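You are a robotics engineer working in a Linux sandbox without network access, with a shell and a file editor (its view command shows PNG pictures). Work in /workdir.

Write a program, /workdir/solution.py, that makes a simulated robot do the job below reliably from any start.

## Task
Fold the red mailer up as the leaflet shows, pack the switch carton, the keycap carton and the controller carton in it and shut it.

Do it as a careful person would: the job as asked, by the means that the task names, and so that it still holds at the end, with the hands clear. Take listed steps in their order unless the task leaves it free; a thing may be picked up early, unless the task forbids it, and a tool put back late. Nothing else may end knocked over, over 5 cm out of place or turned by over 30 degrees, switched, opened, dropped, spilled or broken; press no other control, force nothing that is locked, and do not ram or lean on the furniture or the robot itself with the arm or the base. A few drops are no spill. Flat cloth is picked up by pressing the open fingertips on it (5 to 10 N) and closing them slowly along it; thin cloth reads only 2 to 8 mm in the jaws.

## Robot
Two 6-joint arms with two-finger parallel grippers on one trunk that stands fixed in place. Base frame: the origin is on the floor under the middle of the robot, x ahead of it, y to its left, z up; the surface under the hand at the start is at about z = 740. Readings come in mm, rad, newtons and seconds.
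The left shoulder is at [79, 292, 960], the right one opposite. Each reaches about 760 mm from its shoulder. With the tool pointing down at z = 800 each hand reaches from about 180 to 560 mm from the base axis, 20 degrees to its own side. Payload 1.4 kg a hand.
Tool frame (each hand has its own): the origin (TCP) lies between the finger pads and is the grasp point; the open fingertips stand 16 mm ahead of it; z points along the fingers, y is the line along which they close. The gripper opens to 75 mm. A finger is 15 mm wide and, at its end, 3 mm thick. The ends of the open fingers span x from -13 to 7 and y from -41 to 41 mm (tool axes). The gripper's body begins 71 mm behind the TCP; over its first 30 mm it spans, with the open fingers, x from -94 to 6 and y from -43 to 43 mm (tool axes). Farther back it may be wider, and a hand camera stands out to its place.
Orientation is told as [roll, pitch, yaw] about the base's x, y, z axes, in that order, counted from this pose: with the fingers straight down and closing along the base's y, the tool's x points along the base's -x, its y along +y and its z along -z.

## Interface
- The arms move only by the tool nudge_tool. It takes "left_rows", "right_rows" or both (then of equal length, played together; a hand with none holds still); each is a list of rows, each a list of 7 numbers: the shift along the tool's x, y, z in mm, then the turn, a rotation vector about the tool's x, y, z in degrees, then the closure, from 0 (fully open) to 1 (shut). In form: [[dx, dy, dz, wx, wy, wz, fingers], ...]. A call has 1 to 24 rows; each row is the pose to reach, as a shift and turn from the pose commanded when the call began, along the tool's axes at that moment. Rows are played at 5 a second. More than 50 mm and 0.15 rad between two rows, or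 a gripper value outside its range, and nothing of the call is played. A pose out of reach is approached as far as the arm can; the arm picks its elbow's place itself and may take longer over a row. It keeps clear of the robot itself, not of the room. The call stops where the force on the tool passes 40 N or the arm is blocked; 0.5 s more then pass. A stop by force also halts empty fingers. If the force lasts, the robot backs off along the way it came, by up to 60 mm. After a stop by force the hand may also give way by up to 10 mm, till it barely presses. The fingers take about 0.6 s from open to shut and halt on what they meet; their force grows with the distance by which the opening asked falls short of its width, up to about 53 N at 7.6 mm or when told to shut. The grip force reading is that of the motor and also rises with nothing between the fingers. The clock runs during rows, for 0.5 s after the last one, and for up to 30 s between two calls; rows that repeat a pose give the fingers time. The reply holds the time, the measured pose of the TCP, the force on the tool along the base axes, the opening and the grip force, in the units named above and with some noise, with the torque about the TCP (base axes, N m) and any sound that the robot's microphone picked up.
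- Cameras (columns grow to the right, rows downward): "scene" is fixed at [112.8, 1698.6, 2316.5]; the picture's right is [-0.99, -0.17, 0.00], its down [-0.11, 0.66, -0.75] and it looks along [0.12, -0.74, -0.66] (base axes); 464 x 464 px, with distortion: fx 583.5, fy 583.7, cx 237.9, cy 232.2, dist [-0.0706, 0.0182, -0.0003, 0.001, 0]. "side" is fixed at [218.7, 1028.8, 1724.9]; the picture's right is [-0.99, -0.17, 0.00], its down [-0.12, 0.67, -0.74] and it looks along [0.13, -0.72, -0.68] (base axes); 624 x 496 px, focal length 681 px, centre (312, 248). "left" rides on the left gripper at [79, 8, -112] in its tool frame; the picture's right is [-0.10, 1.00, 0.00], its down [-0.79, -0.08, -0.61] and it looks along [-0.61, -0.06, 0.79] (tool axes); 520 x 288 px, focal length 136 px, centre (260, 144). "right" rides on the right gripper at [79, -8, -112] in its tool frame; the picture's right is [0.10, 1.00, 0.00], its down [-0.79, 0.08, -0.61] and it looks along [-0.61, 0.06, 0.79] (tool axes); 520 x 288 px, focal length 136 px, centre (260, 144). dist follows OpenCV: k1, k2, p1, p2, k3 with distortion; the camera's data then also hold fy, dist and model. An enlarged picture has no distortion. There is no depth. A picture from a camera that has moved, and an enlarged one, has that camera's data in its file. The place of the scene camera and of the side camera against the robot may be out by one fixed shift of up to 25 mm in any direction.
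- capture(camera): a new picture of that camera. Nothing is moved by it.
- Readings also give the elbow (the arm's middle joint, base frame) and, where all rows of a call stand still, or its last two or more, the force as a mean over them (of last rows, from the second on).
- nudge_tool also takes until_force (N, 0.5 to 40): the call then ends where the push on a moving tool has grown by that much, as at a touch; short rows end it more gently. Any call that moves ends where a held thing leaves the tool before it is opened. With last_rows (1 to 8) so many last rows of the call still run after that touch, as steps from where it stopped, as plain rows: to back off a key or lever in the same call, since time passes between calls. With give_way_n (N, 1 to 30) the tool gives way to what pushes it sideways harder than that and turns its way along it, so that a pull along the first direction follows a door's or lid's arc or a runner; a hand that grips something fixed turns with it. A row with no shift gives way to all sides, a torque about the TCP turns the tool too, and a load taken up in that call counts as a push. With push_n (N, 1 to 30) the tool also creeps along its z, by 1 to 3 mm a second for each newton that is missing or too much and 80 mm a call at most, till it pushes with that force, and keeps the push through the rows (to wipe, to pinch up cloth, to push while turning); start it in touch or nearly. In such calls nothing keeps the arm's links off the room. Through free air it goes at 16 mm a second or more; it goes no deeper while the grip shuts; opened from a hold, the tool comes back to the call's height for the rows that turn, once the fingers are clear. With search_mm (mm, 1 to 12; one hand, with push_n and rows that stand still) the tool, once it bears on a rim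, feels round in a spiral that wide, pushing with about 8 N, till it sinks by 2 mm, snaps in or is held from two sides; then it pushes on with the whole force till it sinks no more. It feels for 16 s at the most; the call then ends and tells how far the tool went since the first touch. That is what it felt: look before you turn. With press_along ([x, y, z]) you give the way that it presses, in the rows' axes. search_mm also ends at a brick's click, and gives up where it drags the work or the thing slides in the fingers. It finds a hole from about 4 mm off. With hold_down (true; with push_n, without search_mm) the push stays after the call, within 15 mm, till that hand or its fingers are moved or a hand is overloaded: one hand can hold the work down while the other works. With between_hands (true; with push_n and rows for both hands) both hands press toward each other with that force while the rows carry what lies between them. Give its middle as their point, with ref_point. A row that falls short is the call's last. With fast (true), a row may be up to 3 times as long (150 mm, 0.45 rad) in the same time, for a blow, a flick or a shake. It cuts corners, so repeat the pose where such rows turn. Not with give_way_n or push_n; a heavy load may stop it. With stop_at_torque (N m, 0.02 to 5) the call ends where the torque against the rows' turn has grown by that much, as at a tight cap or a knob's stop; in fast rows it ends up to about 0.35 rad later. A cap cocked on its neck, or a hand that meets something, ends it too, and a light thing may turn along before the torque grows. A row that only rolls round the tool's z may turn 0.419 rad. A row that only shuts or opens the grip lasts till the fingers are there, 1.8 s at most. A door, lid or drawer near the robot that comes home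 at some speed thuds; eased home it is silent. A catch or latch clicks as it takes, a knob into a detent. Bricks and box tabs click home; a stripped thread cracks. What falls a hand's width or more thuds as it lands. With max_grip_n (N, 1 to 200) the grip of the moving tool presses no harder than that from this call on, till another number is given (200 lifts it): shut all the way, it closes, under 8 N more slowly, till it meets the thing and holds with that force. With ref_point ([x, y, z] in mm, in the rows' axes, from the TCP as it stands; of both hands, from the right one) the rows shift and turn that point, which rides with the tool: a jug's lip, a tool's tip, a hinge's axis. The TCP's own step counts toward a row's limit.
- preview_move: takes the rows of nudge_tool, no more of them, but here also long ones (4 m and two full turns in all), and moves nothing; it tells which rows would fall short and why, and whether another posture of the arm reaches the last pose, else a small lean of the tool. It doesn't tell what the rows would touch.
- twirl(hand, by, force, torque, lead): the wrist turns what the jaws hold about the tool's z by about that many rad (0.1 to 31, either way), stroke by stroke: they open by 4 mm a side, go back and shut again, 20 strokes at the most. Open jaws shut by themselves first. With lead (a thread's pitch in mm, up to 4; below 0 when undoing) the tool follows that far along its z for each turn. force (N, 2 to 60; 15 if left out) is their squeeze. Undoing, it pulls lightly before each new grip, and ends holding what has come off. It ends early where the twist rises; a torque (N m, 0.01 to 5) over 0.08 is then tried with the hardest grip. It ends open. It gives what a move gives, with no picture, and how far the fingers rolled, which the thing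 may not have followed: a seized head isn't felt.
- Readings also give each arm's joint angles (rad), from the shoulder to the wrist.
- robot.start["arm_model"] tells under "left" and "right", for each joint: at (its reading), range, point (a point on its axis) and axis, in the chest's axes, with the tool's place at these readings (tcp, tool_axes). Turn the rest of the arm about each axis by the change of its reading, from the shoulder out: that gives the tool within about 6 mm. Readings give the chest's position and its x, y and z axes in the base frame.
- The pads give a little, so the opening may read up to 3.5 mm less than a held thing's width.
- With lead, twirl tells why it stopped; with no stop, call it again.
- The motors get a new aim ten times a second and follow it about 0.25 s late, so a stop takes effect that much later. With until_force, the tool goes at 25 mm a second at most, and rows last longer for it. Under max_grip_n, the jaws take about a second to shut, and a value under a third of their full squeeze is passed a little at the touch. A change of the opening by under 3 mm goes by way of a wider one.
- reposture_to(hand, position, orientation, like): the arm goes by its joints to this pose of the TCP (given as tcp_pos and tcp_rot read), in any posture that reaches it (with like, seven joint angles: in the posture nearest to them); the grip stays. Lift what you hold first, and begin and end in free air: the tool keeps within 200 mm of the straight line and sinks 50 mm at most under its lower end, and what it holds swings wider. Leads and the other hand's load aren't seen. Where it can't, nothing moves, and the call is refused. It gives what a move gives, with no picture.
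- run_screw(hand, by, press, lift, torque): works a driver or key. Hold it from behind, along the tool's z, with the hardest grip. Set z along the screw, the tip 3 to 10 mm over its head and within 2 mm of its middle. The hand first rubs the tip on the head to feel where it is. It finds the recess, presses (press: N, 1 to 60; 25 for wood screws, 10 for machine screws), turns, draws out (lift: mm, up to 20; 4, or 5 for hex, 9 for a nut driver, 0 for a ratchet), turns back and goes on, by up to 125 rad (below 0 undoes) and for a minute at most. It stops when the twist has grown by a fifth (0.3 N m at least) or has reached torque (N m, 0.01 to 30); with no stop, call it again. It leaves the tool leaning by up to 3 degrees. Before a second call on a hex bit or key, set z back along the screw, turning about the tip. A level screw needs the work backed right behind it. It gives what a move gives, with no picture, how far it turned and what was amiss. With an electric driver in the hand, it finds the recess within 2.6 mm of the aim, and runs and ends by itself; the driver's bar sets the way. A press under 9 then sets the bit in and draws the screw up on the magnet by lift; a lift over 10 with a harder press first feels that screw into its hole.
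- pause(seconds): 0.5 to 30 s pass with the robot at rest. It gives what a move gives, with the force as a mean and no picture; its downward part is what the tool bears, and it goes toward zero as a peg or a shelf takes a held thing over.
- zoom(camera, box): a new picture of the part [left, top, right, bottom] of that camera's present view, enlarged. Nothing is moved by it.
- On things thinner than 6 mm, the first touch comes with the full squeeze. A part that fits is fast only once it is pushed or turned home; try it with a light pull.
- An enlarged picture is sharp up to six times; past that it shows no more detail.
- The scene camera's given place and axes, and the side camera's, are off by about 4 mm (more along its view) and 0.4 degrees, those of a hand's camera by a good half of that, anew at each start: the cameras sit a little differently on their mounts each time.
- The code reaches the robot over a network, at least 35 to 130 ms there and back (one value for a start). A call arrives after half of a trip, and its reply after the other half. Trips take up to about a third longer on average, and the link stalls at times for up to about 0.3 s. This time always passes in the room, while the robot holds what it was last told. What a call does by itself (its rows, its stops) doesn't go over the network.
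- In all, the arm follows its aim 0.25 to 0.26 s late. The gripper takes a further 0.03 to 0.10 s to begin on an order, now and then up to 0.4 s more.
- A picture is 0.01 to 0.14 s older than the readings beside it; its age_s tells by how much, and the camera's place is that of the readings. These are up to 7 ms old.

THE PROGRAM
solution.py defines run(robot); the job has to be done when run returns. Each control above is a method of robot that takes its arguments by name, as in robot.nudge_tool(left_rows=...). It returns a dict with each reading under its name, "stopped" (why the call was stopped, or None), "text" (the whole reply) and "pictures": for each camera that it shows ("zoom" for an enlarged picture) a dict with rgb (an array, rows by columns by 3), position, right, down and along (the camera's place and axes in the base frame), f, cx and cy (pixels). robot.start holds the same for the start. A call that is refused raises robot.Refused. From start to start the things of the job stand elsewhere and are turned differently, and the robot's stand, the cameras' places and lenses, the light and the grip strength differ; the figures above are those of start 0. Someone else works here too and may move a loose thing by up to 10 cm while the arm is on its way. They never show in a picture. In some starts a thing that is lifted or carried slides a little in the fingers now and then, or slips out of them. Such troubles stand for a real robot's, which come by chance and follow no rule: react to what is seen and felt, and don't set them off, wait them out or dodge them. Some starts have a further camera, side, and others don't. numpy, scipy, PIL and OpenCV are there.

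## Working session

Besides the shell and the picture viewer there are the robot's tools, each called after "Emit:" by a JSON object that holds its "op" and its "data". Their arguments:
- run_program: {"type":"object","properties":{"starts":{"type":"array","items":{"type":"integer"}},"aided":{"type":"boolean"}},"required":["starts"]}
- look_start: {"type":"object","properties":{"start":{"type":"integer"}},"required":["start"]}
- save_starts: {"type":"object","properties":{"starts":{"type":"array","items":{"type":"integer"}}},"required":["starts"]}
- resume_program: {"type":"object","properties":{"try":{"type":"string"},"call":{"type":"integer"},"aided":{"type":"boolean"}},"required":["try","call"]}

Start 0 reads:
t: 0.0
left_tcp_pos: [362.9, 160.6, 950.4]
left_tcp_rot: [0.002, -0.009, -0.001]
left_force: [1.5, -0.8, 0.6]
left_ft_torque: [-0.01, -0.01, 0.03]
left_gripper_width: 75.2
left_grip_force: 0.1
left_joint angles: [0.384, 0.389, 0.0, 1.475, 1.271, 1.574, 0.382]
left_elbow: [172.3, 253.8, 1203.4]
right_tcp_pos: [265.3, -66.3, 996.7]
right_tcp_rot: [-0.003, -0.003, 0.003]
right_force: [-1.1, 0.3, -0.6]
right_ft_torque: [0.02, -0.03, 0.03]
right_gripper_width: 75.2
right_grip_force: 0.0
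right_joint angles: [0.756, 0.272, 0.0, 1.449, 1.421, 1.574, 0.752]
right_elbow: [126.4, -238.0, 1215.6]
chest position: [-0.1, 0.1, 960.1]
chest axes: [[1.0, -0.0002, 0.0], [0.0002, 1.0, 0.0], [0.0, 0.0, 1.0]]
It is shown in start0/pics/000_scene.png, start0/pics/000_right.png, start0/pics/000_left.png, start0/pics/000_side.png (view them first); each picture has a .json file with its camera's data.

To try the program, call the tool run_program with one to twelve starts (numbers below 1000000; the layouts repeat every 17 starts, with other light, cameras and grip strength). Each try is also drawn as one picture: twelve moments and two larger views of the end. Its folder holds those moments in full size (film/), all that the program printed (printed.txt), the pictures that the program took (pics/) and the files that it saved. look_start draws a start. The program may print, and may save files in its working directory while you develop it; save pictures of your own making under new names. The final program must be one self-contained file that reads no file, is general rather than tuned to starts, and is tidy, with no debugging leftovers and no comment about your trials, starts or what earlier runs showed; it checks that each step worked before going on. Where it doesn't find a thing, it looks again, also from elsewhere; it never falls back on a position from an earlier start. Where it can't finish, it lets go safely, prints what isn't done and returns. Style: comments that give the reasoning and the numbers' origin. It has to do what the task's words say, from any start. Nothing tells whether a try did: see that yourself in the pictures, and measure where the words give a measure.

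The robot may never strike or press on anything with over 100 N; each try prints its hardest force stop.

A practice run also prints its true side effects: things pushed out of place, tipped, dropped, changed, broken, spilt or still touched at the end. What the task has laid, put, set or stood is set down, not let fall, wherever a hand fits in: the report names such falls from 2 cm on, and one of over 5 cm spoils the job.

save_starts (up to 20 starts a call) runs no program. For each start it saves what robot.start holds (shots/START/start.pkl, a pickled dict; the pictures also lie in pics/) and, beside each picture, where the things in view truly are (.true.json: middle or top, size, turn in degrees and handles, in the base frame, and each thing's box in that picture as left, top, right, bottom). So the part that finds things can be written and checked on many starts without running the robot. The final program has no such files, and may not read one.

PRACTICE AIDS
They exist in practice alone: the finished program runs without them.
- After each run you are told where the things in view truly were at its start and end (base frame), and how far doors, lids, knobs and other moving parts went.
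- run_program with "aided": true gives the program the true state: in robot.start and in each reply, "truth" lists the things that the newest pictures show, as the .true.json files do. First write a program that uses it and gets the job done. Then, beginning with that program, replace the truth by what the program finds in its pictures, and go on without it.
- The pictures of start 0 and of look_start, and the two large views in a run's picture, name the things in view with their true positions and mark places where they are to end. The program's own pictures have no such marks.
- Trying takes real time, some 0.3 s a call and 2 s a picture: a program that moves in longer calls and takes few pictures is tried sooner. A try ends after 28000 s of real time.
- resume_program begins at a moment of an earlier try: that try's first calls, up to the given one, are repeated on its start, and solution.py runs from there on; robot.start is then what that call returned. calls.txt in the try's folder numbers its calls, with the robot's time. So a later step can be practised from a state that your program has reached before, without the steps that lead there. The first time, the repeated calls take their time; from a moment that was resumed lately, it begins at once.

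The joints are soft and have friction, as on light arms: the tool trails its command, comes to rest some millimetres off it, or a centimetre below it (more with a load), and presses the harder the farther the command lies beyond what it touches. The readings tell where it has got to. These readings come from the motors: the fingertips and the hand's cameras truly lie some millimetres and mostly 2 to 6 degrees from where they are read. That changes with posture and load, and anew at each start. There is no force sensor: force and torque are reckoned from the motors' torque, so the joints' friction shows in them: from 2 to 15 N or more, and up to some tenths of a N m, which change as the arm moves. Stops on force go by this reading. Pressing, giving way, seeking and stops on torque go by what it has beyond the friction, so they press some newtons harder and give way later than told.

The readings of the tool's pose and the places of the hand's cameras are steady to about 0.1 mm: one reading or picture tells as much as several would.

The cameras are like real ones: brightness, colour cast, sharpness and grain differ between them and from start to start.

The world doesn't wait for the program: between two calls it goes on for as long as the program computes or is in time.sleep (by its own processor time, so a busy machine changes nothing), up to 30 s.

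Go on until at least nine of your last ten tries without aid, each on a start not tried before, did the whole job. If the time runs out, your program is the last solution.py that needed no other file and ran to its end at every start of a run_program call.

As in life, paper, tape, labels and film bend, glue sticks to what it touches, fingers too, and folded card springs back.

```bash
cd /workdir; ls -laR . | head -50; cat start0/pics/*.json; nproc; free -g; python3 -V
```

```text
.:
total 16
drwxr-xr-x  4 agent agent 4096 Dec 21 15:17 .
drwxr-xr-x 22 root  root  4096 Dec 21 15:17 ..
drwxr-xr-x  2 agent agent 4096 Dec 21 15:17 pics
drwxr-xr-x  3 agent agent 4096 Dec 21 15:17 start0

./pics:
total 8
drwxr-xr-x 2 agent agent 4096 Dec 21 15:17 .
drwxr-xr-x 4 agent agent 4096 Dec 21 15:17 ..

./start0:
total 12
drwxr-xr-x 3 agent agent 4096 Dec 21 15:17 .
drwxr-xr-x 4 agent agent 4096 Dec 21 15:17 ..
drwxr-xr-x 2 agent agent 4096 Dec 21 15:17 pics

./start0/pics:
total 1088
drwxr-xr-x 2 agent agent   4096 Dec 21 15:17 .
drwxr-xr-x 3 agent agent   4096 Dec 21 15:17 ..
-rw-r--r-- 1 agent agent    195 Jan  1  1970 000_left.json
-rw-r--r-- 1 agent agent 203939 Jan  1  1970 000_left.png
-rw-r--r-- 1 agent agent    196 Jan  1  1970 000_right.json
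-rw-r--r-- 1 agent agent 199609 Jan  1  1970 000_right.png
-rw-r--r-- 1 agent agent    275 Jan  1  1970 000_scene.json
-rw-r--r-- 1 agent agent 280906 Jan  1  1970 000_scene.png
-rw-r--r-- 1 agent agent    198 Jan  1  1970 000_side.json
-rw-r--r-- 1 agent agent 397621 Jan  1  1970 000_side.png
{"position": [282.6, 168.8, 1062.5], "right": [0.0993, 0.995, 0.0016], "down": [0.7813, -0.079, 0.6191], "along": [0.6162, -0.0602, -0.7853], "f": 135.7, "cx": 260.0, "cy": 144.0, "age_s": 0.021}{"position": [186.4, -73.7, 1107.7], "right": [-0.1005, 0.9949, -0.0032], "down": [0.785, 0.0813, 0.6142], "along": [0.6113, 0.0592, -0.7891], "f": 135.7, "cx": 260.0, "cy": 144.0, "age_s": 0.042}{"position": [112.8, 1698.6, 2316.5], "right": [-0.9861, -0.1661, 0.0], "down": [-0.1103, 0.6552, -0.7473], "along": [0.1241, -0.737, -0.6644], "f": 583.5, "cx": 237.9, "cy": 232.2, "fy": 583.7, "dist": [-0.0706, 0.0182, -0.0003, 0.001, 0], "model": "radial", "age_s": 0.048}{"position": [218.7, 1028.8, 1724.9], "right": [-0.9851, -0.1721, 0.0], "down": [-0.1166, 0.6677, -0.7353], "along": [0.1265, -0.7243, -0.6778], "f": 681.4, "cx": 312.0, "cy": 248.0, "age_s": 0.047}2
               total        used        free      shared  buff/cache   available
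Mem:               3           0           3           0           0           3
Swap:              0           0           0
Python 3.13.15
```

View /workdir/start0/pics/000_scene.png

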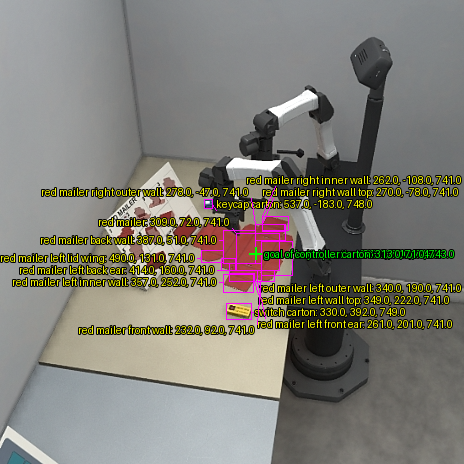

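View /workdir/start0/pics/000_side.png

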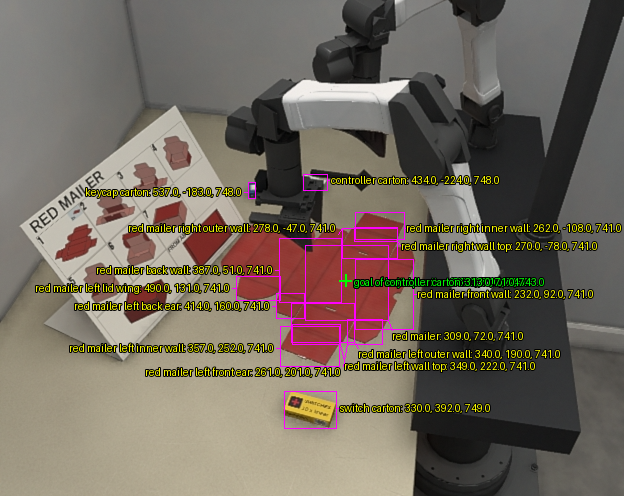

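View /workdir/start0/pics/000_left.png

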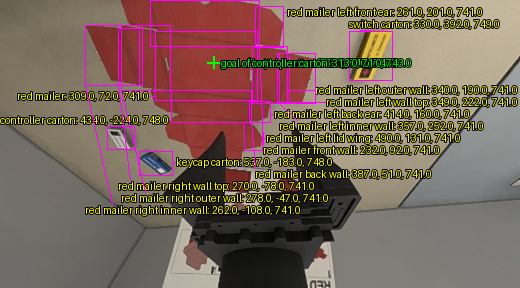

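View /workdir/start0/pics/000_right.png

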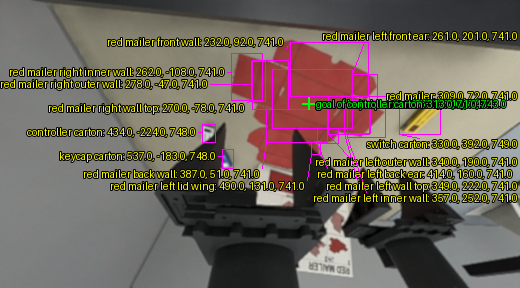

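Emit:
{"op": "save_starts", "data": {"starts": [0,1,2,3,4,5,6,7,8,9,10,11,12,13,14,15,16]}}

```text
shots/0: start.pkl, pics/000_scene.true.json, pics/000_right.true.json, pics/000_left.true.json, pics/000_side.true.json
shots/1: start.pkl, pics/000_scene.true.json, pics/000_right.true.json, pics/000_left.true.json, pics/000_side.true.json
shots/2: start.pkl, pics/000_scene.true.json, pics/000_right.true.json, pics/000_left.true.json, pics/000_side.true.json
shots/3: start.pkl, pics/000_scene.true.json, pics/000_right.true.json, pics/000_left.true.json, pics/000_side.true.json
shots/4: start.pkl, pics/000_scene.true.json, pics/000_right.true.json, pics/000_left.true.json, pics/000_side.true.json
shots/5: start.pkl, pics/000_scene.true.json, pics/000_right.true.json, pics/000_left.true.json, pics/000_side.true.json
shots/6: start.pkl, pics/000_scene.true.json, pics/000_right.true.json, pics/000_left.true.json, pics/000_side.true.json
shots/7: start.pkl, pics/000_scene.true.json, pics/000_right.true.json, pics/000_left.true.json, pics/000_side.true.json
shots/8: start.pkl, pics/000_scene.true.json, pics/000_right.true.json, pics/000_left.true.json, pics/000_side.true.json
shots/9: start.pkl, pics/000_scene.true.json, pics/000_right.true.json, pics/000_left.true.json, pics/000_side.true.json
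shots/10: start.pkl, pics/000_scene.true.json, pics/000_right.true.json, pics/000_left.true.json, pics/000_side.true.json
shots/11: start.pkl, pics/000_scene.true.json, pics/000_right.true.json, pics/000_left.true.json, pics/000_side.true.json
shots/12: start.pkl, pics/000_scene.true.json, pics/000_right.true.json, pics/000_left.true.json, pics/000_side.true.json
shots/13: start.pkl, pics/000_scene.true.json, pics/000_right.true.json, pics/000_left.true.json, pics/000_side.true.json
shots/14: start.pkl, pics/000_scene.true.json, pics/000_right.true.json, pics/000_left.true.json, pics/000_side.true.json
shots/15: start.pkl, pics/000_scene.true.json, pics/000_right.true.json, pics/000_left.true.json, pics/000_side.true.json
shots/16: start.pkl, pics/000_scene.true.json, pics/000_right.true.json, pics/000_left.true.json, pics/000_side.true.json
```

```bash
cd /workdir; ls shots/0 shots/0/pics; python3 -c "
import json
for c in ['side','left']:
    d=json.load(open('shots/0/pics/000_%s.true.json'%c))
    print(type(d))
    for e in (d if isinstance(d,list) else d.items()): print(e)
"
python3 -c "
import pickle
d=pickle.load(open('shots/0/start.pkl','rb'))
for k,v in d.items():
    if k!='pictures': print(k, v)
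    else:
        for c,p in v.items(): print(c,{a:(b if a!='rgb' else b.shape) for a,b in p.items()})
"; pip list 2>/dev/null
```

```text
shots/0:
pics
start.pkl

shots/0/pics:
000_left.json
000_left.png
000_left.true.json
000_right.json
000_right.png
000_right.true.json
000_scene.json
000_scene.png
000_scene.true.json
000_side.json
000_side.png
000_side.true.json
<class 'dict'>
('time_s', 0.0)
('things', [{'name': 'red mailer', 'centre': [309.0, 72.0, 741.0], 'size': [186.0, 103.0, 3.0], 'yaw': -105.0, 'tilt': 0, 'foot_top_z': [740.0, 743.0], 'box': [305, 245, 388, 320]}, {'name': 'switch carton', 'centre': [330.0, 392.0, 749.0], 'size': [80.0, 38.0, 19.0], 'yaw': 172.0, 'tilt': 0, 'foot_top_z': [740.0, 759.0], 'box': [284, 391, 336, 428]}, {'name': 'red mailer inside', 'top': [313.0, 71.0, 743.0], 'size': [142.0, 76.0], 'yaw': -105.0}, {'name': 'keycap carton', 'centre': [537.0, -183.0, 748.0], 'size': [80.0, 40.0, 16.0], 'yaw': -163.0, 'tilt': 0, 'foot_top_z': [740.0, 756.0], 'box': [248, 182, 255, 198]}, {'name': 'controller carton', 'centre': [434.0, -224.0, 748.0], 'size': [60.0, 32.0, 16.0], 'yaw': -14.0, 'tilt': 0, 'foot_top_z': [740.0, 756.0], 'box': [303, 174, 327, 190]}, {'name': 'red mailer left outer wall', 'centre': [340.0, 190.0, 741.0], 'moves': 'turns', 'axis': [0.97, -0.25, 0.0], 'pivot': [333.0, 162.0, 741.0], 'now': -0.0, 'shut_open': [90.0, 0.0], 'box': [291, 303, 354, 342]}, {'name': 'red mailer left back ear', 'centre': [414.0, 160.0, 741.0], 'handles': [[415.0, 178.0, 741.0]], 'moves': 'turns', 'axis': [0.97, -0.25, 0.0], 'pivot': [411.0, 138.0, 741.0], 'now': 0.0, 'shut_open': [90.0, 0.0], 'box': [276, 293, 304, 318]}, {'name': 'red mailer left wall top', 'centre': [349.0, 222.0, 741.0], 'moves': 'turns', 'axis': [0.97, -0.25, 0.0], 'pivot': [348.0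, 218.0, 741.0], 'now': -0.0, 'shut_open': [90.0, 0.0], 'box': [292, 324, 340, 344]}, {'name': 'red mailer left inner wall', 'centre': [357.0, 252.0, 741.0], 'handles': [[362.0, 272.0, 741.0]], 'moves': 'turns', 'axis': [0.97, -0.25, 0.0], 'pivot': [349.0, 225.0, 741.0], 'now': -0.0, 'shut_open': [90.0, 0.0], 'box': [280, 326, 339, 366]}, {'name': 'red mailer left front ear', 'centre': [261.0, 201.0, 741.0], 'handles': [[269.0, 216.0, 741.0]], 'moves': 'turns', 'axis': [0.97, -0.25, 0.0], 'pivot': [253.0, 179.0, 741.0], 'now': -0.0, 'shut_open': [90.0, 0.0], 'box': [347, 319, 382, 344]}, {'name': 'red mailer back wall', 'centre': [387.0, 51.0, 741.0], 'moves': 'turns', 'axis': [-0.25, -0.97, 0.0], 'pivot': [359.0, 59.0, 741.0], 'now': -0.0, 'shut_open': [90.0, 0.0], 'box': [279, 238, 341, 302]}, {'name': 'red mailer left lid wing', 'centre': [490.0, 131.0, 741.0], 'handles': [[505.0, 147.0, 741.0]], 'moves': 'turns', 'axis': [0.97, -0.25, 0.0], 'pivot': [483.0, 111.0, 741.0], 'now': 0.0, 'shut_open': [90.0, 0.0], 'box': [236, 276, 280, 300]}, {'name': 'red mailer right wall top', 'centre': [270.0, -78.0, 741.0], 'moves': 'turns', 'axis': [-0.97, 0.25, 0.0], 'pivot': [271.0, -75.0, 741.0], 'now': -0.0, 'shut_open': [90.0, 0.0], 'box': [354, 227, 397, 241]}, {'name': 'red mailer right outer wall', 'centre': [278.0, -47.0, 741.0], 'moves': 'turns', 'axis': [-0.97, 0.25, 0.0], 'pivot': [285.0, -18.0, 741.0], 'now': -0.0, 'shut_open': [90.0, 0.0], 'box': [342, 228, 397, 258]}, {'name': 'red mailer right inner wall', 'centre': [262.0, -108.0, 741.0], 'handles': [[256.0, -129.0, 741.0]], 'moves': 'turns', 'axis': [-0.97, 0.25, 0.0], 'pivot': [269.0, -81.0, 741.0], 'now': -0.0, 'shut_open': [90.0, 0.0], 'box': [355, 212, 404, 239]}, {'name': 'red mailer front wall', 'centre': [232.0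, 92.0, 741.0], 'moves': 'turns', 'axis': [0.25, 0.97, 0.0], 'pivot': [259.0, 85.0, 741.0], 'now': 0.0, 'shut_open': [90.0, 0.0], 'box': [355, 259, 413, 329]}])
<class 'dict'>
('time_s', 0.0)
('things', [{'name': 'red mailer', 'centre': [309.0, 72.0, 741.0], 'size': [186.0, 103.0, 3.0], 'yaw': -105.0, 'tilt': 0, 'foot_top_z': [740.0, 743.0], 'box': [155, 31, 257, 100]}, {'name': 'switch carton', 'centre': [330.0, 392.0, 749.0], 'size': [80.0, 38.0, 19.0], 'yaw': 172.0, 'tilt': 0, 'foot_top_z': [740.0, 759.0], 'box': [349, 31, 392, 80]}, {'name': 'red mailer inside', 'top': [313.0, 71.0, 743.0], 'size': [142.0, 76.0], 'yaw': -105.0}, {'name': 'keycap carton', 'centre': [537.0, -183.0, 748.0], 'size': [80.0, 40.0, 16.0], 'yaw': -163.0, 'tilt': 0, 'foot_top_z': [740.0, 756.0], 'box': [139, 151, 172, 175]}, {'name': 'controller carton', 'centre': [434.0, -224.0, 748.0], 'size': [60.0, 32.0, 16.0], 'yaw': -14.0, 'tilt': 0, 'foot_top_z': [740.0, 756.0], 'box': [107, 126, 134, 149]}, {'name': 'red mailer left outer wall', 'centre': [340.0, 190.0, 741.0], 'moves': 'turns', 'axis': [0.97, -0.25, 0.0], 'pivot': [333.0, 162.0, 741.0], 'now': -0.0, 'shut_open': [90.0, 0.0], 'box': [252, 46, 287, 103]}, {'name': 'red mailer left back ear', 'centre': [414.0, 160.0, 741.0], 'handles': [[415.0, 178.0, 741.0]], 'moves': 'turns', 'axis': [0.97, -0.25, 0.0], 'pivot': [411.0, 138.0, 741.0], 'now': 0.0, 'shut_open': [90.0, 0.0], 'box': [249, 101, 270, 122]}, {'name': 'red mailer left wall top', 'centre': [349.0, 222.0, 741.0], 'moves': 'turns', 'axis': [0.97, -0.25, 0.0], 'pivot': [348.0, 218.0, 741.0], 'now': -0.0, 'shut_open': [90.0, 0.0], 'box': [277, 53, 289, 102]}, {'name': 'red mailer left inner wall', 'centre': [357.0, 252.0, 741.0], 'handles': [[362.0, 272.0, 741.0]], 'moves': 'turns',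 'axis': [0.97, -0.25, 0.0], 'pivot': [349.0, 225.0, 741.0], 'now': -0.0, 'shut_open': [90.0, 0.0], 'box': [279, 53, 315, 103]}, {'name': 'red mailer left front ear', 'centre': [261.0, 201.0, 741.0], 'handles': [[269.0, 216.0, 741.0]], 'moves': 'turns', 'axis': [0.97, -0.25, 0.0], 'pivot': [253.0, 179.0, 741.0], 'now': -0.0, 'shut_open': [90.0, 0.0], 'box': [255, 6, 283, 47]}, {'name': 'red mailer back wall', 'centre': [387.0, 51.0, 741.0], 'moves': 'turns', 'axis': [-0.25, -0.97, 0.0], 'pivot': [359.0, 59.0, 741.0], 'now': -0.0, 'shut_open': [90.0, 0.0], 'box': [171, 90, 251, 122]}, {'name': 'red mailer left lid wing', 'centre': [490.0, 131.0, 741.0], 'handles': [[505.0, 147.0, 741.0]], 'moves': 'turns', 'axis': [0.97, -0.25, 0.0], 'pivot': [483.0, 111.0, 741.0], 'now': 0.0, 'shut_open': [90.0, 0.0], 'box': [244, 122, 262, 150]}, {'name': 'red mailer right wall top', 'centre': [270.0, -78.0, 741.0], 'moves': 'turns', 'axis': [-0.97, 0.25, 0.0], 'pivot': [271.0, -75.0, 741.0], 'now': -0.0, 'shut_open': [90.0, 0.0], 'box': [118, 28, 142, 85]}, {'name': 'red mailer right outer wall', 'centre': [278.0, -47.0, 741.0], 'moves': 'turns', 'axis': [-0.97, 0.25, 0.0], 'pivot': [285.0, -18.0, 741.0], 'now': -0.0, 'shut_open': [90.0, 0.0], 'box': [121, 25, 170, 90]}, {'name': 'red mailer right inner wall', 'centre': [262.0, -108.0, 741.0], 'handles': [[256.0, -129.0, 741.0]], 'moves': 'turns', 'axis': [-0.97, 0.25, 0.0], 'pivot': [269.0, -81.0, 741.0], 'now': -0.0, 'shut_open': [90.0, 0.0], 'box': [85, 25, 139, 85]}, {'name': 'red mailer front wall', 'centre': [232.0, 92.0, 741.0], 'moves': 'turns', 'axis': [0.25, 0.97, 0.0], 'pivot': [259.0, 85.0, 741.0], 'now': 0.0, 'shut_open': [90.0, 0.0], 'box': [150, 0, 259, 46]}])
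stopped None
text t: 0.0
left_tcp_pos: [362.9, 160.6, 950.4]
left_tcp_rot: [0.002, -0.009, -0.001]
left_force: [1.5, -0.8, 0.6]
left_ft_torque: [-0.01, -0.01, 0.03]
left_gripper_width: 75.2
left_grip_force: 0.1
left_joint angles: [0.384, 0.389, 0.0, 1.475, 1.271, 1.574, 0.382]
left_elbow: [172.3, 253.8, 1203.4]
right_tcp_pos: [265.3, -66.3, 996.7]
right_tcp_rot: [-0.003, -0.003, 0.003]
right_force: [-1.1, 0.3, -0.6]
right_ft_torque: [0.02, -0.03, 0.03]
right_gripper_width: 75.2
right_grip_force: 0.0
right_joint angles: [0.756, 0.272, 0.0, 1.449, 1.421, 1.574, 0.752]
right_elbow: [126.4, -238.0, 1215.6]
chest position: [-0.1, 0.1, 960.1]
chest axes: [[1.0, -0.0002, 0.0], [0.0002, 1.0, 0.0], [0.0, 0.0, 1.0]]
t 0.0
left_tcp_pos [362.9, 160.6, 950.4]
left_tcp_rot [0.002, -0.009, -0.001]
left_force [1.5, -0.8, 0.6]
left_ft_torque [-0.01, -0.01, 0.03]
left_gripper_width 75.2
left_grip_force 0.1
left_joint angles [0.384, 0.389, 0.0, 1.475, 1.271, 1.574, 0.382]
left_elbow [172.3, 253.8, 1203.4]
right_tcp_pos [265.3, -66.3, 996.7]
right_tcp_rot [-0.003, -0.003, 0.003]
right_force [-1.1, 0.3, -0.6]
right_ft_torque [0.02, -0.03, 0.03]
right_gripper_width 75.2
right_grip_force 0.0
right_joint angles [0.756, 0.272, 0.0, 1.449, 1.421, 1.574, 0.752]
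right_elbow [126.4, -238.0, 1215.6]
chest position [-0.1, 0.1, 960.1]
chest axes [[1.0, -0.0002, 0.0], [0.0002, 1.0, 0.0], [0.0, 0.0, 1.0]]
scene {'position': array([ 112.8, 1698.6, 2316.5]), 'right': array([-0.9861, -0.1661,  0.    ]), 'down': array([-0.1103,  0.6552, -0.7473]), 'along': array([ 0.1241, -0.737 , -0.6644]), 'f': 583.5, 'cx': 237.9, 'cy': 232.2, 'fy': 583.7, 'dist': array([-0.0706,  0.0182, -0.0003,  0.001 ,  0.    ]), 'model': 'radial', 'age_s': 0.048, 'rgb': (464, 464, 3)}
right {'position': array([ 186.4,  -73.7, 1107.7]), 'right': array([-0.1005,  0.9949, -0.0032]), 'down': array([0.785 , 0.0813, 0.6142]), 'along': array([ 0.6113,  0.0592, -0.7891]), 'f': 135.7, 'cx': 260.0, 'cy': 144.0, 'age_s': 0.042, 'rgb': (288, 520, 3)}
left {'position': array([ 282.6,  168.8, 1062.5]), 'right': array([0.0993, 0.995 , 0.0016]), 'down': array([ 0.7813, -0.079 ,  0.6191]), 'along': array([ 0.6162, -0.0602, -0.7853]), 'f': 135.7, 'cx': 260.0, 'cy': 144.0, 'age_s': 0.021, 'rgb': (288, 520, 3)}
side {'position': array([ 218.7, 1028.8, 1724.9]), 'right': array([-0.9851, -0.1721,  0.    ]), 'down': array([-0.1166,  0.6677, -0.7353]), 'along': array([ 0.1265, -0.7243, -0.6778]), 'f': 681.4, 'cx': 312.0, 'cy': 248.0, 'age_s': 0.047, 'rgb': (496, 624, 3)}
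arm_model {'left': {'at': [0.38362, 0.38903, 0.0, 1.47463, 1.27025, 1.57481, 0.38258], 'range': [[-2.58309, 3.01942], [-1.53589, 2.05949], [0.0, 0.0], [0.03491, 3.05433], [-1.53589, 1.53589], [0.03491, 3.10669], [-2.05949, 2.05949]], 'point': [[60.0, 300.0, -40.9], [78.5, 292.5, 0.0], [78.5, 292.5, 0.0], [171.4, 255.0, 244.3], [405.0, 160.7, 231.0], [442.1, 145.8, 157.3], [405.8, 160.6, 121.7]], 'axis': [[0.0, 0.0, -1.0], [0.3743, 0.9273, 0.0], [0.0, 0.0, 0.0], [0.3743, 0.9273, 0.0], [0.3743, 0.9273, 0.0], [0.9273, -0.3743, 0.0076], [-0.0085, -0.0009, 1.0]], 'slides': [False, False, False, False, False, False, False], 'tcp': [362.9, 160.7, -9.7], 'tool_axes': [[-1.0, 0.0011, -0.0085], [0.0011, 1.0, 0.0009], [0.0085, 0.0009, -1.0]]}, 'right': {'at': [0.75503, 0.27157, 0.0, 1.44897, 1.42105, 1.57481, 0.75171], 'range': [[-2.58309, 3.01942], [-1.53589, 2.05949], [0.0, 0.0], [0.03491, 3.05433], [-1.53589, 1.53589], [0.03491, 3.10669], [-2.05949, 2.05949]], 'point': [[60.0, -300.0, -40.9], [74.5, -286.3, 0.0], [74.5, -286.3, 0.0], [126.1, -237.7, 254.3], [309.1, -65.6, 277.1], [337.9, -38.5, 203.1], [309.2, -65.7, 167.8]], 'axis': [[0.0, 0.0, 1.0], [-0.6853, 0.7283, 0.0], [0.0, 0.0, 0.0], [-0.6853, 0.7283, 0.0], [-0.6853, 0.7283, 0.0], [-0.7283, -0.6853, 0.0], [0.0027, -0.0029, -1.0]], 'slides': [False, False, False, False, False, False, False], 'tcp': [265.5, -66.2, 36.7], 'tool_axes': [[-1.0, -0.0034, -0.0027], [-0.0034, 1.0, -0.0029], [0.0027, -0.0029, -1.0]]}}
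```

```bash
cd /workdir; python3 -c "
import json,pickle
for s in range(17):
    th={}
    for c in ['scene','side','left','right']:
        try: d=json.load(open('shots/%d/pics/000_%s.true.json'%(s,c)))
        except: continue
        for e in d['things']: th[e['name']]=e
    st=pickle.load(open('shots/%d/start.pkl'%s,'rb'))
    print(s, list(st['pictures']), st['left_tcp_pos'], st['right_tcp_pos'], st['chest position'], st['pictures']['scene']['position'],st['pictures']['side']['position'])
    for n,e in th.items():
        if 'size' in e: print('   ',n,e.get('centre',e.get('top')),e['size'],e['yaw'])
    print('    ',[n[11:] for n in th if 'size' not in th[n]])
"
python3 -c "
from PIL import Image
ims=[Image.open('shots/%d/pics/000_side.png'%s) for s in range(17)]
for k in range(0,17,6):
    W=Image.new('RGB',(624*3,496*2))
    for i,im in enumerate(ims[k:k+6]): W.paste(im,((i%3)*624,(i//3)*496))
    W.save('pics/m%d.png'%k)
"; python3 -c "import numpy,scipy,cv2;print(numpy.__version__,scipy.__version__,cv2.__version__)"; python3 -c "import matplotlib"; python3 -c "import mujoco"; which gcc g++ cc
```

```text
0 ['scene', 'right', 'left', 'side'] [362.9, 160.6, 950.4] [265.3, -66.3, 996.7] [-0.1, 0.1, 960.1] [ 112.8 1698.6 2316.5] [ 218.7 1028.8 1724.9]
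    red mailer [309.0, 72.0, 741.0] [186.0, 103.0, 3.0] -105.0
    switch carton [330.0, 392.0, 749.0] [80.0, 38.0, 19.0] 172.0
    red mailer inside [313.0, 71.0, 743.0] [142.0, 76.0] -105.0
    keycap carton [537.0, -183.0, 748.0] [80.0, 40.0, 16.0] -163.0
    controller carton [434.0, -224.0, 748.0] [60.0, 32.0, 16.0] -14.0
     ['left outer wall', 'left back ear', 'left wall top', 'left inner wall', 'left front ear', 'back wall', 'left lid wing', 'right wall top', 'right outer wall', 'right inner wall', 'front wall']
1 ['scene', 'right', 'left', 'side'] [272.9, 22.5, 951.8] [319.6, -230.5, 986.0] [-0.0, 0.1, 959.9] [ 681.   302.  1578.5] [  29.4  607.6 1308.8]
    red mailer [280.0, -50.0, 741.0] [186.0, 103.0, 3.0] -65.0
    switch carton [542.0, 194.0, 749.0] [80.0, 38.0, 19.0] 102.0
    red mailer inside [284.0, -48.0, 743.0] [142.0, 76.0] -65.0
    keycap carton [513.0, -329.0, 748.0] [80.0, 40.0, 16.0] -41.0
    controller carton [401.0, -313.0, 748.0] [60.0, 32.0, 16.0] -67.0
     ['left outer wall', 'left back ear', 'back wall', 'left wall top', 'left front ear', 'front wall', 'left inner wall', 'right inner wall', 'right wall top', 'left lid wing', 'right outer wall']
2 ['scene', 'right', 'left', 'side'] [318.2, 99.5, 952.1] [309.9, -121.3, 951.1] [-0.1, -0.0, 960.1] [  92.9  772.8 1717.4] [ 841.9  422.5 1511.3]
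    red mailer [439.0, 47.0, 741.0] [186.0, 103.0, 3.0] -107.0
    switch carton [582.0, 276.0, 749.0] [80.0, 38.0, 19.0] 173.0
    red mailer inside [443.0, 46.0, 743.0] [142.0, 76.0] -107.0
    keycap carton [680.0, -217.0, 748.0] [80.0, 40.0, 16.0] -28.0
    controller carton [452.0, -271.0, 748.0] [60.0, 32.0, 16.0] 31.0
     ['front wall', 'right inner wall', 'right front ear', 'right wall top', 'right outer wall', 'left front ear', 'left outer wall', 'right back ear', 'left wall top', 'back wall', 'left inner wall']
3 ['scene', 'right', 'left', 'side'] [259.9, 87.4, 997.5] [348.1, -185.0, 950.7] [-0.0, 0.0, 959.9] [ 303.5  651.  1458.2] [ 750.8 1178.5 1923.5]
    red mailer [313.0, 25.0, 741.0] [186.0, 103.0, 3.0] -89.0
    switch carton [493.0, 246.0, 749.0] [80.0, 38.0, 19.0] -125.0
    red mailer inside [317.0, 25.0, 743.0] [142.0, 76.0] -89.0
    keycap carton [352.0, -318.0, 748.0] [80.0, 40.0, 16.0] -103.0
    controller carton [471.0, -212.0, 748.0] [60.0, 32.0, 16.0] -173.0
     ['right inner wall', 'right wall top', 'right outer wall', 'right back ear', 'right front ear', 'left front ear', 'front wall', 'right lid wing', 'left outer wall', 'left wall top', 'left inner wall']
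4 ['scene', 'right', 'left', 'side'] [270.4, 43.4, 952.9] [327.5, -219.7, 951.8] [0.1, 0.1, 960.0] [ 340.   704.2 1351.2] [ 349.4 1351.8 1728.8]
    red mailer [339.0, -17.0, 741.0] [186.0, 103.0, 3.0] -67.0
    switch carton [428.0, 232.0, 749.0] [80.0, 38.0, 19.0] -150.0
    red mailer inside [343.0, -16.0, 743.0] [142.0, 76.0] -67.0
    keycap carton [439.0, -286.0, 748.0] [80.0, 40.0, 16.0] 158.0
    controller carton [204.0, -381.0, 748.0] [60.0, 32.0, 16.0] 86.0
     ['left outer wall', 'left front ear', 'left wall top', 'right front ear', 'right inner wall', 'right wall top', 'front wall', 'left inner wall', 'right outer wall', 'left back ear', 'back wall']
5 ['scene', 'right', 'left', 'side'] [273.4, 11.3, 953.2] [288.0, -269.7, 952.3] [-0.1, 0.1, 960.1] [ 722.   465.5 1540.5] [ 232.9 -423.4 1752. ]
    red mailer [402.0, -94.0, 741.0] [186.0, 103.0, 3.0] -83.0
    switch carton [464.0, 201.0, 749.0] [80.0, 38.0, 19.0] 40.0
    red mailer inside [406.0, -93.0, 743.0] [142.0, 76.0] -83.0
    keycap carton [483.0, -429.0, 748.0] [80.0, 40.0, 16.0] 98.0
    controller carton [359.0, -440.0, 748.0] [60.0, 32.0, 16.0] 160.0
     ['left front ear', 'right front ear', 'left outer wall', 'left wall top', 'front wall', 'left inner wall', 'right wall top', 'right inner wall', 'right outer wall', 'left back ear', 'right back ear']
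6 ['scene', 'right', 'left', 'side'] [267.5, 52.0, 1000.0] [306.1, -249.3, 1025.4] [0.2, 0.0, 960.0] [ 778.8  329.1 1539.5] [ 124.4  520.9 1516.5]
    red mailer [267.0, -15.0, 741.0] [186.0, 103.0, 3.0] -90.0
    switch carton [481.0, 258.0, 749.0] [80.0, 38.0, 19.0] 28.0
    red mailer inside [271.0, -15.0, 743.0] [142.0, 76.0] -90.0
    keycap carton [305.0, -359.0, 748.0] [80.0, 40.0, 16.0] 104.0
    controller carton [474.0, -413.0, 748.0] [60.0, 32.0, 16.0] -112.0
     ['left outer wall', 'left front ear', 'left wall top', 'left back ear', 'front wall', 'back wall', 'left inner wall', 'right inner wall', 'right wall top', 'left lid wing', 'right outer wall']
7 ['scene', 'right', 'left', 'side'] [302.9, 387.4, 950.4] [305.7, -341.2, 952.2] [-0.1, -0.0, 960.0] [ 765.7  670.6 1339.9] [-235.5  298.5 1439.8]
    red mailer [390.0, -100.0, 741.0] [186.0, 103.0, 3.0] 30.0
    switch carton [564.0, 121.0, 749.0] [80.0, 38.0, 19.0] -76.0
    red mailer inside [388.0, -97.0, 743.0] [142.0, 76.0] 30.0
    keycap carton [475.0, -419.0, 748.0] [80.0, 40.0, 16.0] -166.0
    controller carton [343.0, -302.0, 748.0] [60.0, 32.0, 16.0] -64.0
     ['left front ear', 'left inner wall', 'left wall top', 'left outer wall', 'front wall', 'left back ear', 'tuck flap', 'right lid wing', 'back wall', 'right front ear', 'left lid wing']
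8 ['scene', 'right', 'left', 'side'] [256.6, 94.3, 1016.0] [366.3, -228.5, 948.8] [0.0, 0.1, 960.0] [ 236.5  613.5 1378.6] [  68.9 1240.1 1756.5]
    red mailer [336.0, 47.0, 741.0] [186.0, 103.0, 3.0] -117.0
    switch carton [546.0, 211.0, 749.0] [80.0, 38.0, 19.0] -101.0
    red mailer inside [340.0, 45.0, 743.0] [142.0, 76.0] -117.0
    keycap carton [482.0, -353.0, 748.0] [80.0, 40.0, 16.0] -162.0
    controller carton [521.0, -196.0, 748.0] [60.0, 32.0, 16.0] 172.0
     ['right lid wing', 'right back ear', 'right inner wall', 'right wall top', 'front wall', 'right outer wall', 'left front ear', 'right front ear', 'left outer wall', 'lid', 'left wall top']
9 ['scene', 'right', 'left', 'side'] [358.4, 166.0, 950.7] [253.8, -97.2, 1002.8] [-0.0, -0.1, 959.9] [ 260.9  990.8 1674.5] [ 188.2 1713.  2207.8]
    red mailer [262.0, 40.0, 741.0] [186.0, 103.0, 3.0] -91.0
    switch carton [326.0, 309.0, 749.0] [80.0, 38.0, 19.0] -44.0
    red mailer inside [266.0, 40.0, 743.0] [142.0, 76.0] -91.0
    keycap carton [530.0, -195.0, 748.0] [80.0, 40.0, 16.0] -87.0
    controller carton [358.0, -159.0, 748.0] [60.0, 32.0, 16.0] 40.0
     ['left back ear', 'left lid wing', 'left outer wall', 'left wall top', 'left inner wall', 'back wall', 'lid', 'right wall top', 'right outer wall', 'right inner wall', 'right front ear']
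10 ['scene', 'right', 'left', 'side'] [320.0, 99.1, 950.8] [283.6, -172.8, 1012.2] [-0.1, 0.1, 960.1] [ 803.1 -300.1 1608.9] [ 171.4  608.8 1555.1]
    red mailer [297.0, -37.0, 741.0] [186.0, 103.0, 3.0] -95.0
    switch carton [447.0, 299.0, 749.0] [80.0, 38.0, 19.0] 53.0
    red mailer inside [301.0, -38.0, 743.0] [142.0, 76.0] -95.0
    keycap carton [494.0, -269.0, 748.0] [80.0, 40.0, 16.0] 56.0
    controller carton [220.0, -316.0, 748.0] [60.0, 32.0, 16.0] 38.0
     ['left wall top', 'left outer wall', 'left inner wall', 'left back ear', 'left front ear', 'left lid wing', 'back wall', 'right outer wall', 'right wall top', 'front wall', 'right inner wall']
11 ['scene', 'right', 'left', 'side'] [305.6, 133.4, 1008.4] [309.7, -124.1, 972.2] [-0.0, -0.1, 960.1] [ 130.6  729.6 1323.3] [ -44.  1361.5 1687.2]
    red mailer [285.0, 44.0, 741.0] [186.0, 103.0, 3.0] -85.0
    switch carton [415.0, 351.0, 749.0] [80.0, 38.0, 19.0] -142.0
    red mailer inside [289.0, 45.0, 743.0] [142.0, 76.0] -85.0
    keycap carton [401.0, -231.0, 748.0] [80.0, 40.0, 16.0] -123.0
    controller carton [402.0, -333.0, 748.0] [60.0, 32.0, 16.0] -132.0
     ['right inner wall', 'right wall top', 'right outer wall', 'right back ear', 'right front ear', 'left outer wall', 'left back ear', 'left wall top', 'right lid wing', 'left inner wall', 'back wall']
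12 ['scene', 'right', 'left', 'side'] [321.2, 89.7, 952.7] [333.4, -213.4, 996.0] [0.1, -0.0, 960.2] [ -96.6  900.7 1578.6] [ 575.2  651.9 1456.7]
    red mailer [363.0, 6.0, 741.0] [186.0, 103.0, 3.0] -132.0
    switch carton [469.0, 347.0, 749.0] [80.0, 38.0, 19.0] -4.0
    red mailer inside [366.0, 3.0, 743.0] [142.0, 76.0] -132.0
    keycap carton [483.0, -300.0, 748.0] [80.0, 40.0, 16.0] -73.0
    controller carton [387.0, -328.0, 748.0] [60.0, 32.0, 16.0] -169.0
     ['front wall', 'left front ear', 'left outer wall', 'left wall top', 'right front ear', 'right lid wing', 'right back ear', 'back wall', 'left inner wall', 'right outer wall', 'left back ear']
13 ['scene', 'right', 'left', 'side'] [307.7, 127.3, 999.2] [349.1, -184.3, 950.5] [0.1, -0.0, 960.0] [ 276.   655.3 1433.4] [ 221.  1243.1 1895.3]
    red mailer [303.0, 30.0, 741.0] [186.0, 103.0, 3.0] -76.0
    switch carton [605.0, 250.0, 749.0] [80.0, 38.0, 19.0] 71.0
    red mailer inside [307.0, 31.0, 743.0] [142.0, 76.0] -76.0
    keycap carton [465.0, -274.0, 748.0] [80.0, 40.0, 16.0] 127.0
    controller carton [263.0, -231.0, 748.0] [60.0, 32.0, 16.0] -102.0
     ['right inner wall', 'right wall top', 'right outer wall', 'right front ear', 'right back ear', 'left outer wall', 'left back ear', 'left wall top', 'left inner wall', 'back wall', 'left front ear']
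14 ['scene', 'right', 'left', 'side'] [270.7, 32.2, 978.9] [338.4, -204.2, 950.5] [0.1, 0.1, 960.0] [ 670.3  548.5 1506.4] [  61.6 -393.9 2048.5]
    red mailer [320.0, -44.0, 741.0] [186.0, 103.0, 3.0] -111.0
    switch carton [536.0, 284.0, 749.0] [80.0, 38.0, 19.0] 168.0
    red mailer inside [324.0, -45.0, 743.0] [142.0, 76.0] -111.0
    keycap carton [541.0, -280.0, 748.0] [80.0, 40.0, 16.0] -1.0
    controller carton [357.0, -327.0, 748.0] [60.0, 32.0, 16.0] -106.0
     ['right back ear', 'right wall top', 'right outer wall', 'right inner wall', 'right lid wing', 'front wall', 'left front ear', 'back wall', 'left outer wall', 'right front ear', 'left wall top']
15 ['scene', 'right', 'left', 'side'] [375.3, 202.9, 951.5] [325.9, -75.2, 951.4] [0.0, 0.1, 959.9] [ 740.9 -324.7 1538. ] [ -44.4  876.3 2130.6]
    red mailer [411.0, 97.0, 741.0] [186.0, 103.0, 3.0] -89.0
    switch carton [637.0, 331.0, 749.0] [80.0, 38.0, 19.0] -59.0
    red mailer inside [415.0, 97.0, 743.0] [142.0, 76.0] -89.0
    keycap carton [496.0, -133.0, 748.0] [80.0, 40.0, 16.0] 67.0
    controller carton [586.0, -184.0, 748.0] [60.0, 32.0, 16.0] 20.0
     ['left outer wall', 'left front ear', 'left wall top', 'right front ear', 'left inner wall', 'right inner wall', 'right wall top', 'right outer wall', 'left back ear', 'front wall', 'back wall']
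16 ['scene', 'right', 'left', 'side'] [302.8, 143.9, 1005.0] [355.0, -176.5, 949.9] [-0.0, 0.1, 959.9] [ 860.6  208.  1597.4] [   2.6  859.2 2201.1]
    red mailer [352.0, 54.0, 741.0] [186.0, 103.0, 3.0] -105.0
    switch carton [611.0, 299.0, 749.0] [80.0, 38.0, 19.0] -78.0
    red mailer inside [356.0, 53.0, 743.0] [142.0, 76.0] -105.0
    keycap carton [521.0, -307.0, 748.0] [80.0, 40.0, 16.0] 53.0
    controller carton [425.0, -283.0, 748.0] [60.0, 32.0, 16.0] 36.0
     ['right inner wall', 'right wall top', 'right back ear', 'right outer wall', 'right lid wing', 'left front ear', 'front wall', 'left outer wall', 'right front ear', 'left wall top', 'left inner wall']
2.3.5 1.16.1 4.12.0Traceback (most recent call last):
  File "<string>", line 1, in <module>
    import matplotlib
ModuleNotFoundError: No module named 'matplotlib'
which: no gcc in (/usr/local/sbin:/usr/local/bin:/usr/sbin:/usr/bin:/sbin:/bin)
which: no g++ in (/usr/local/sbin:/usr/local/bin:/usr/sbin:/usr/bin:/sbin:/bin)
which: no cc in (/usr/local/sbin:/usr/local/bin:/usr/sbin:/usr/bin:/sbin:/bin)
```

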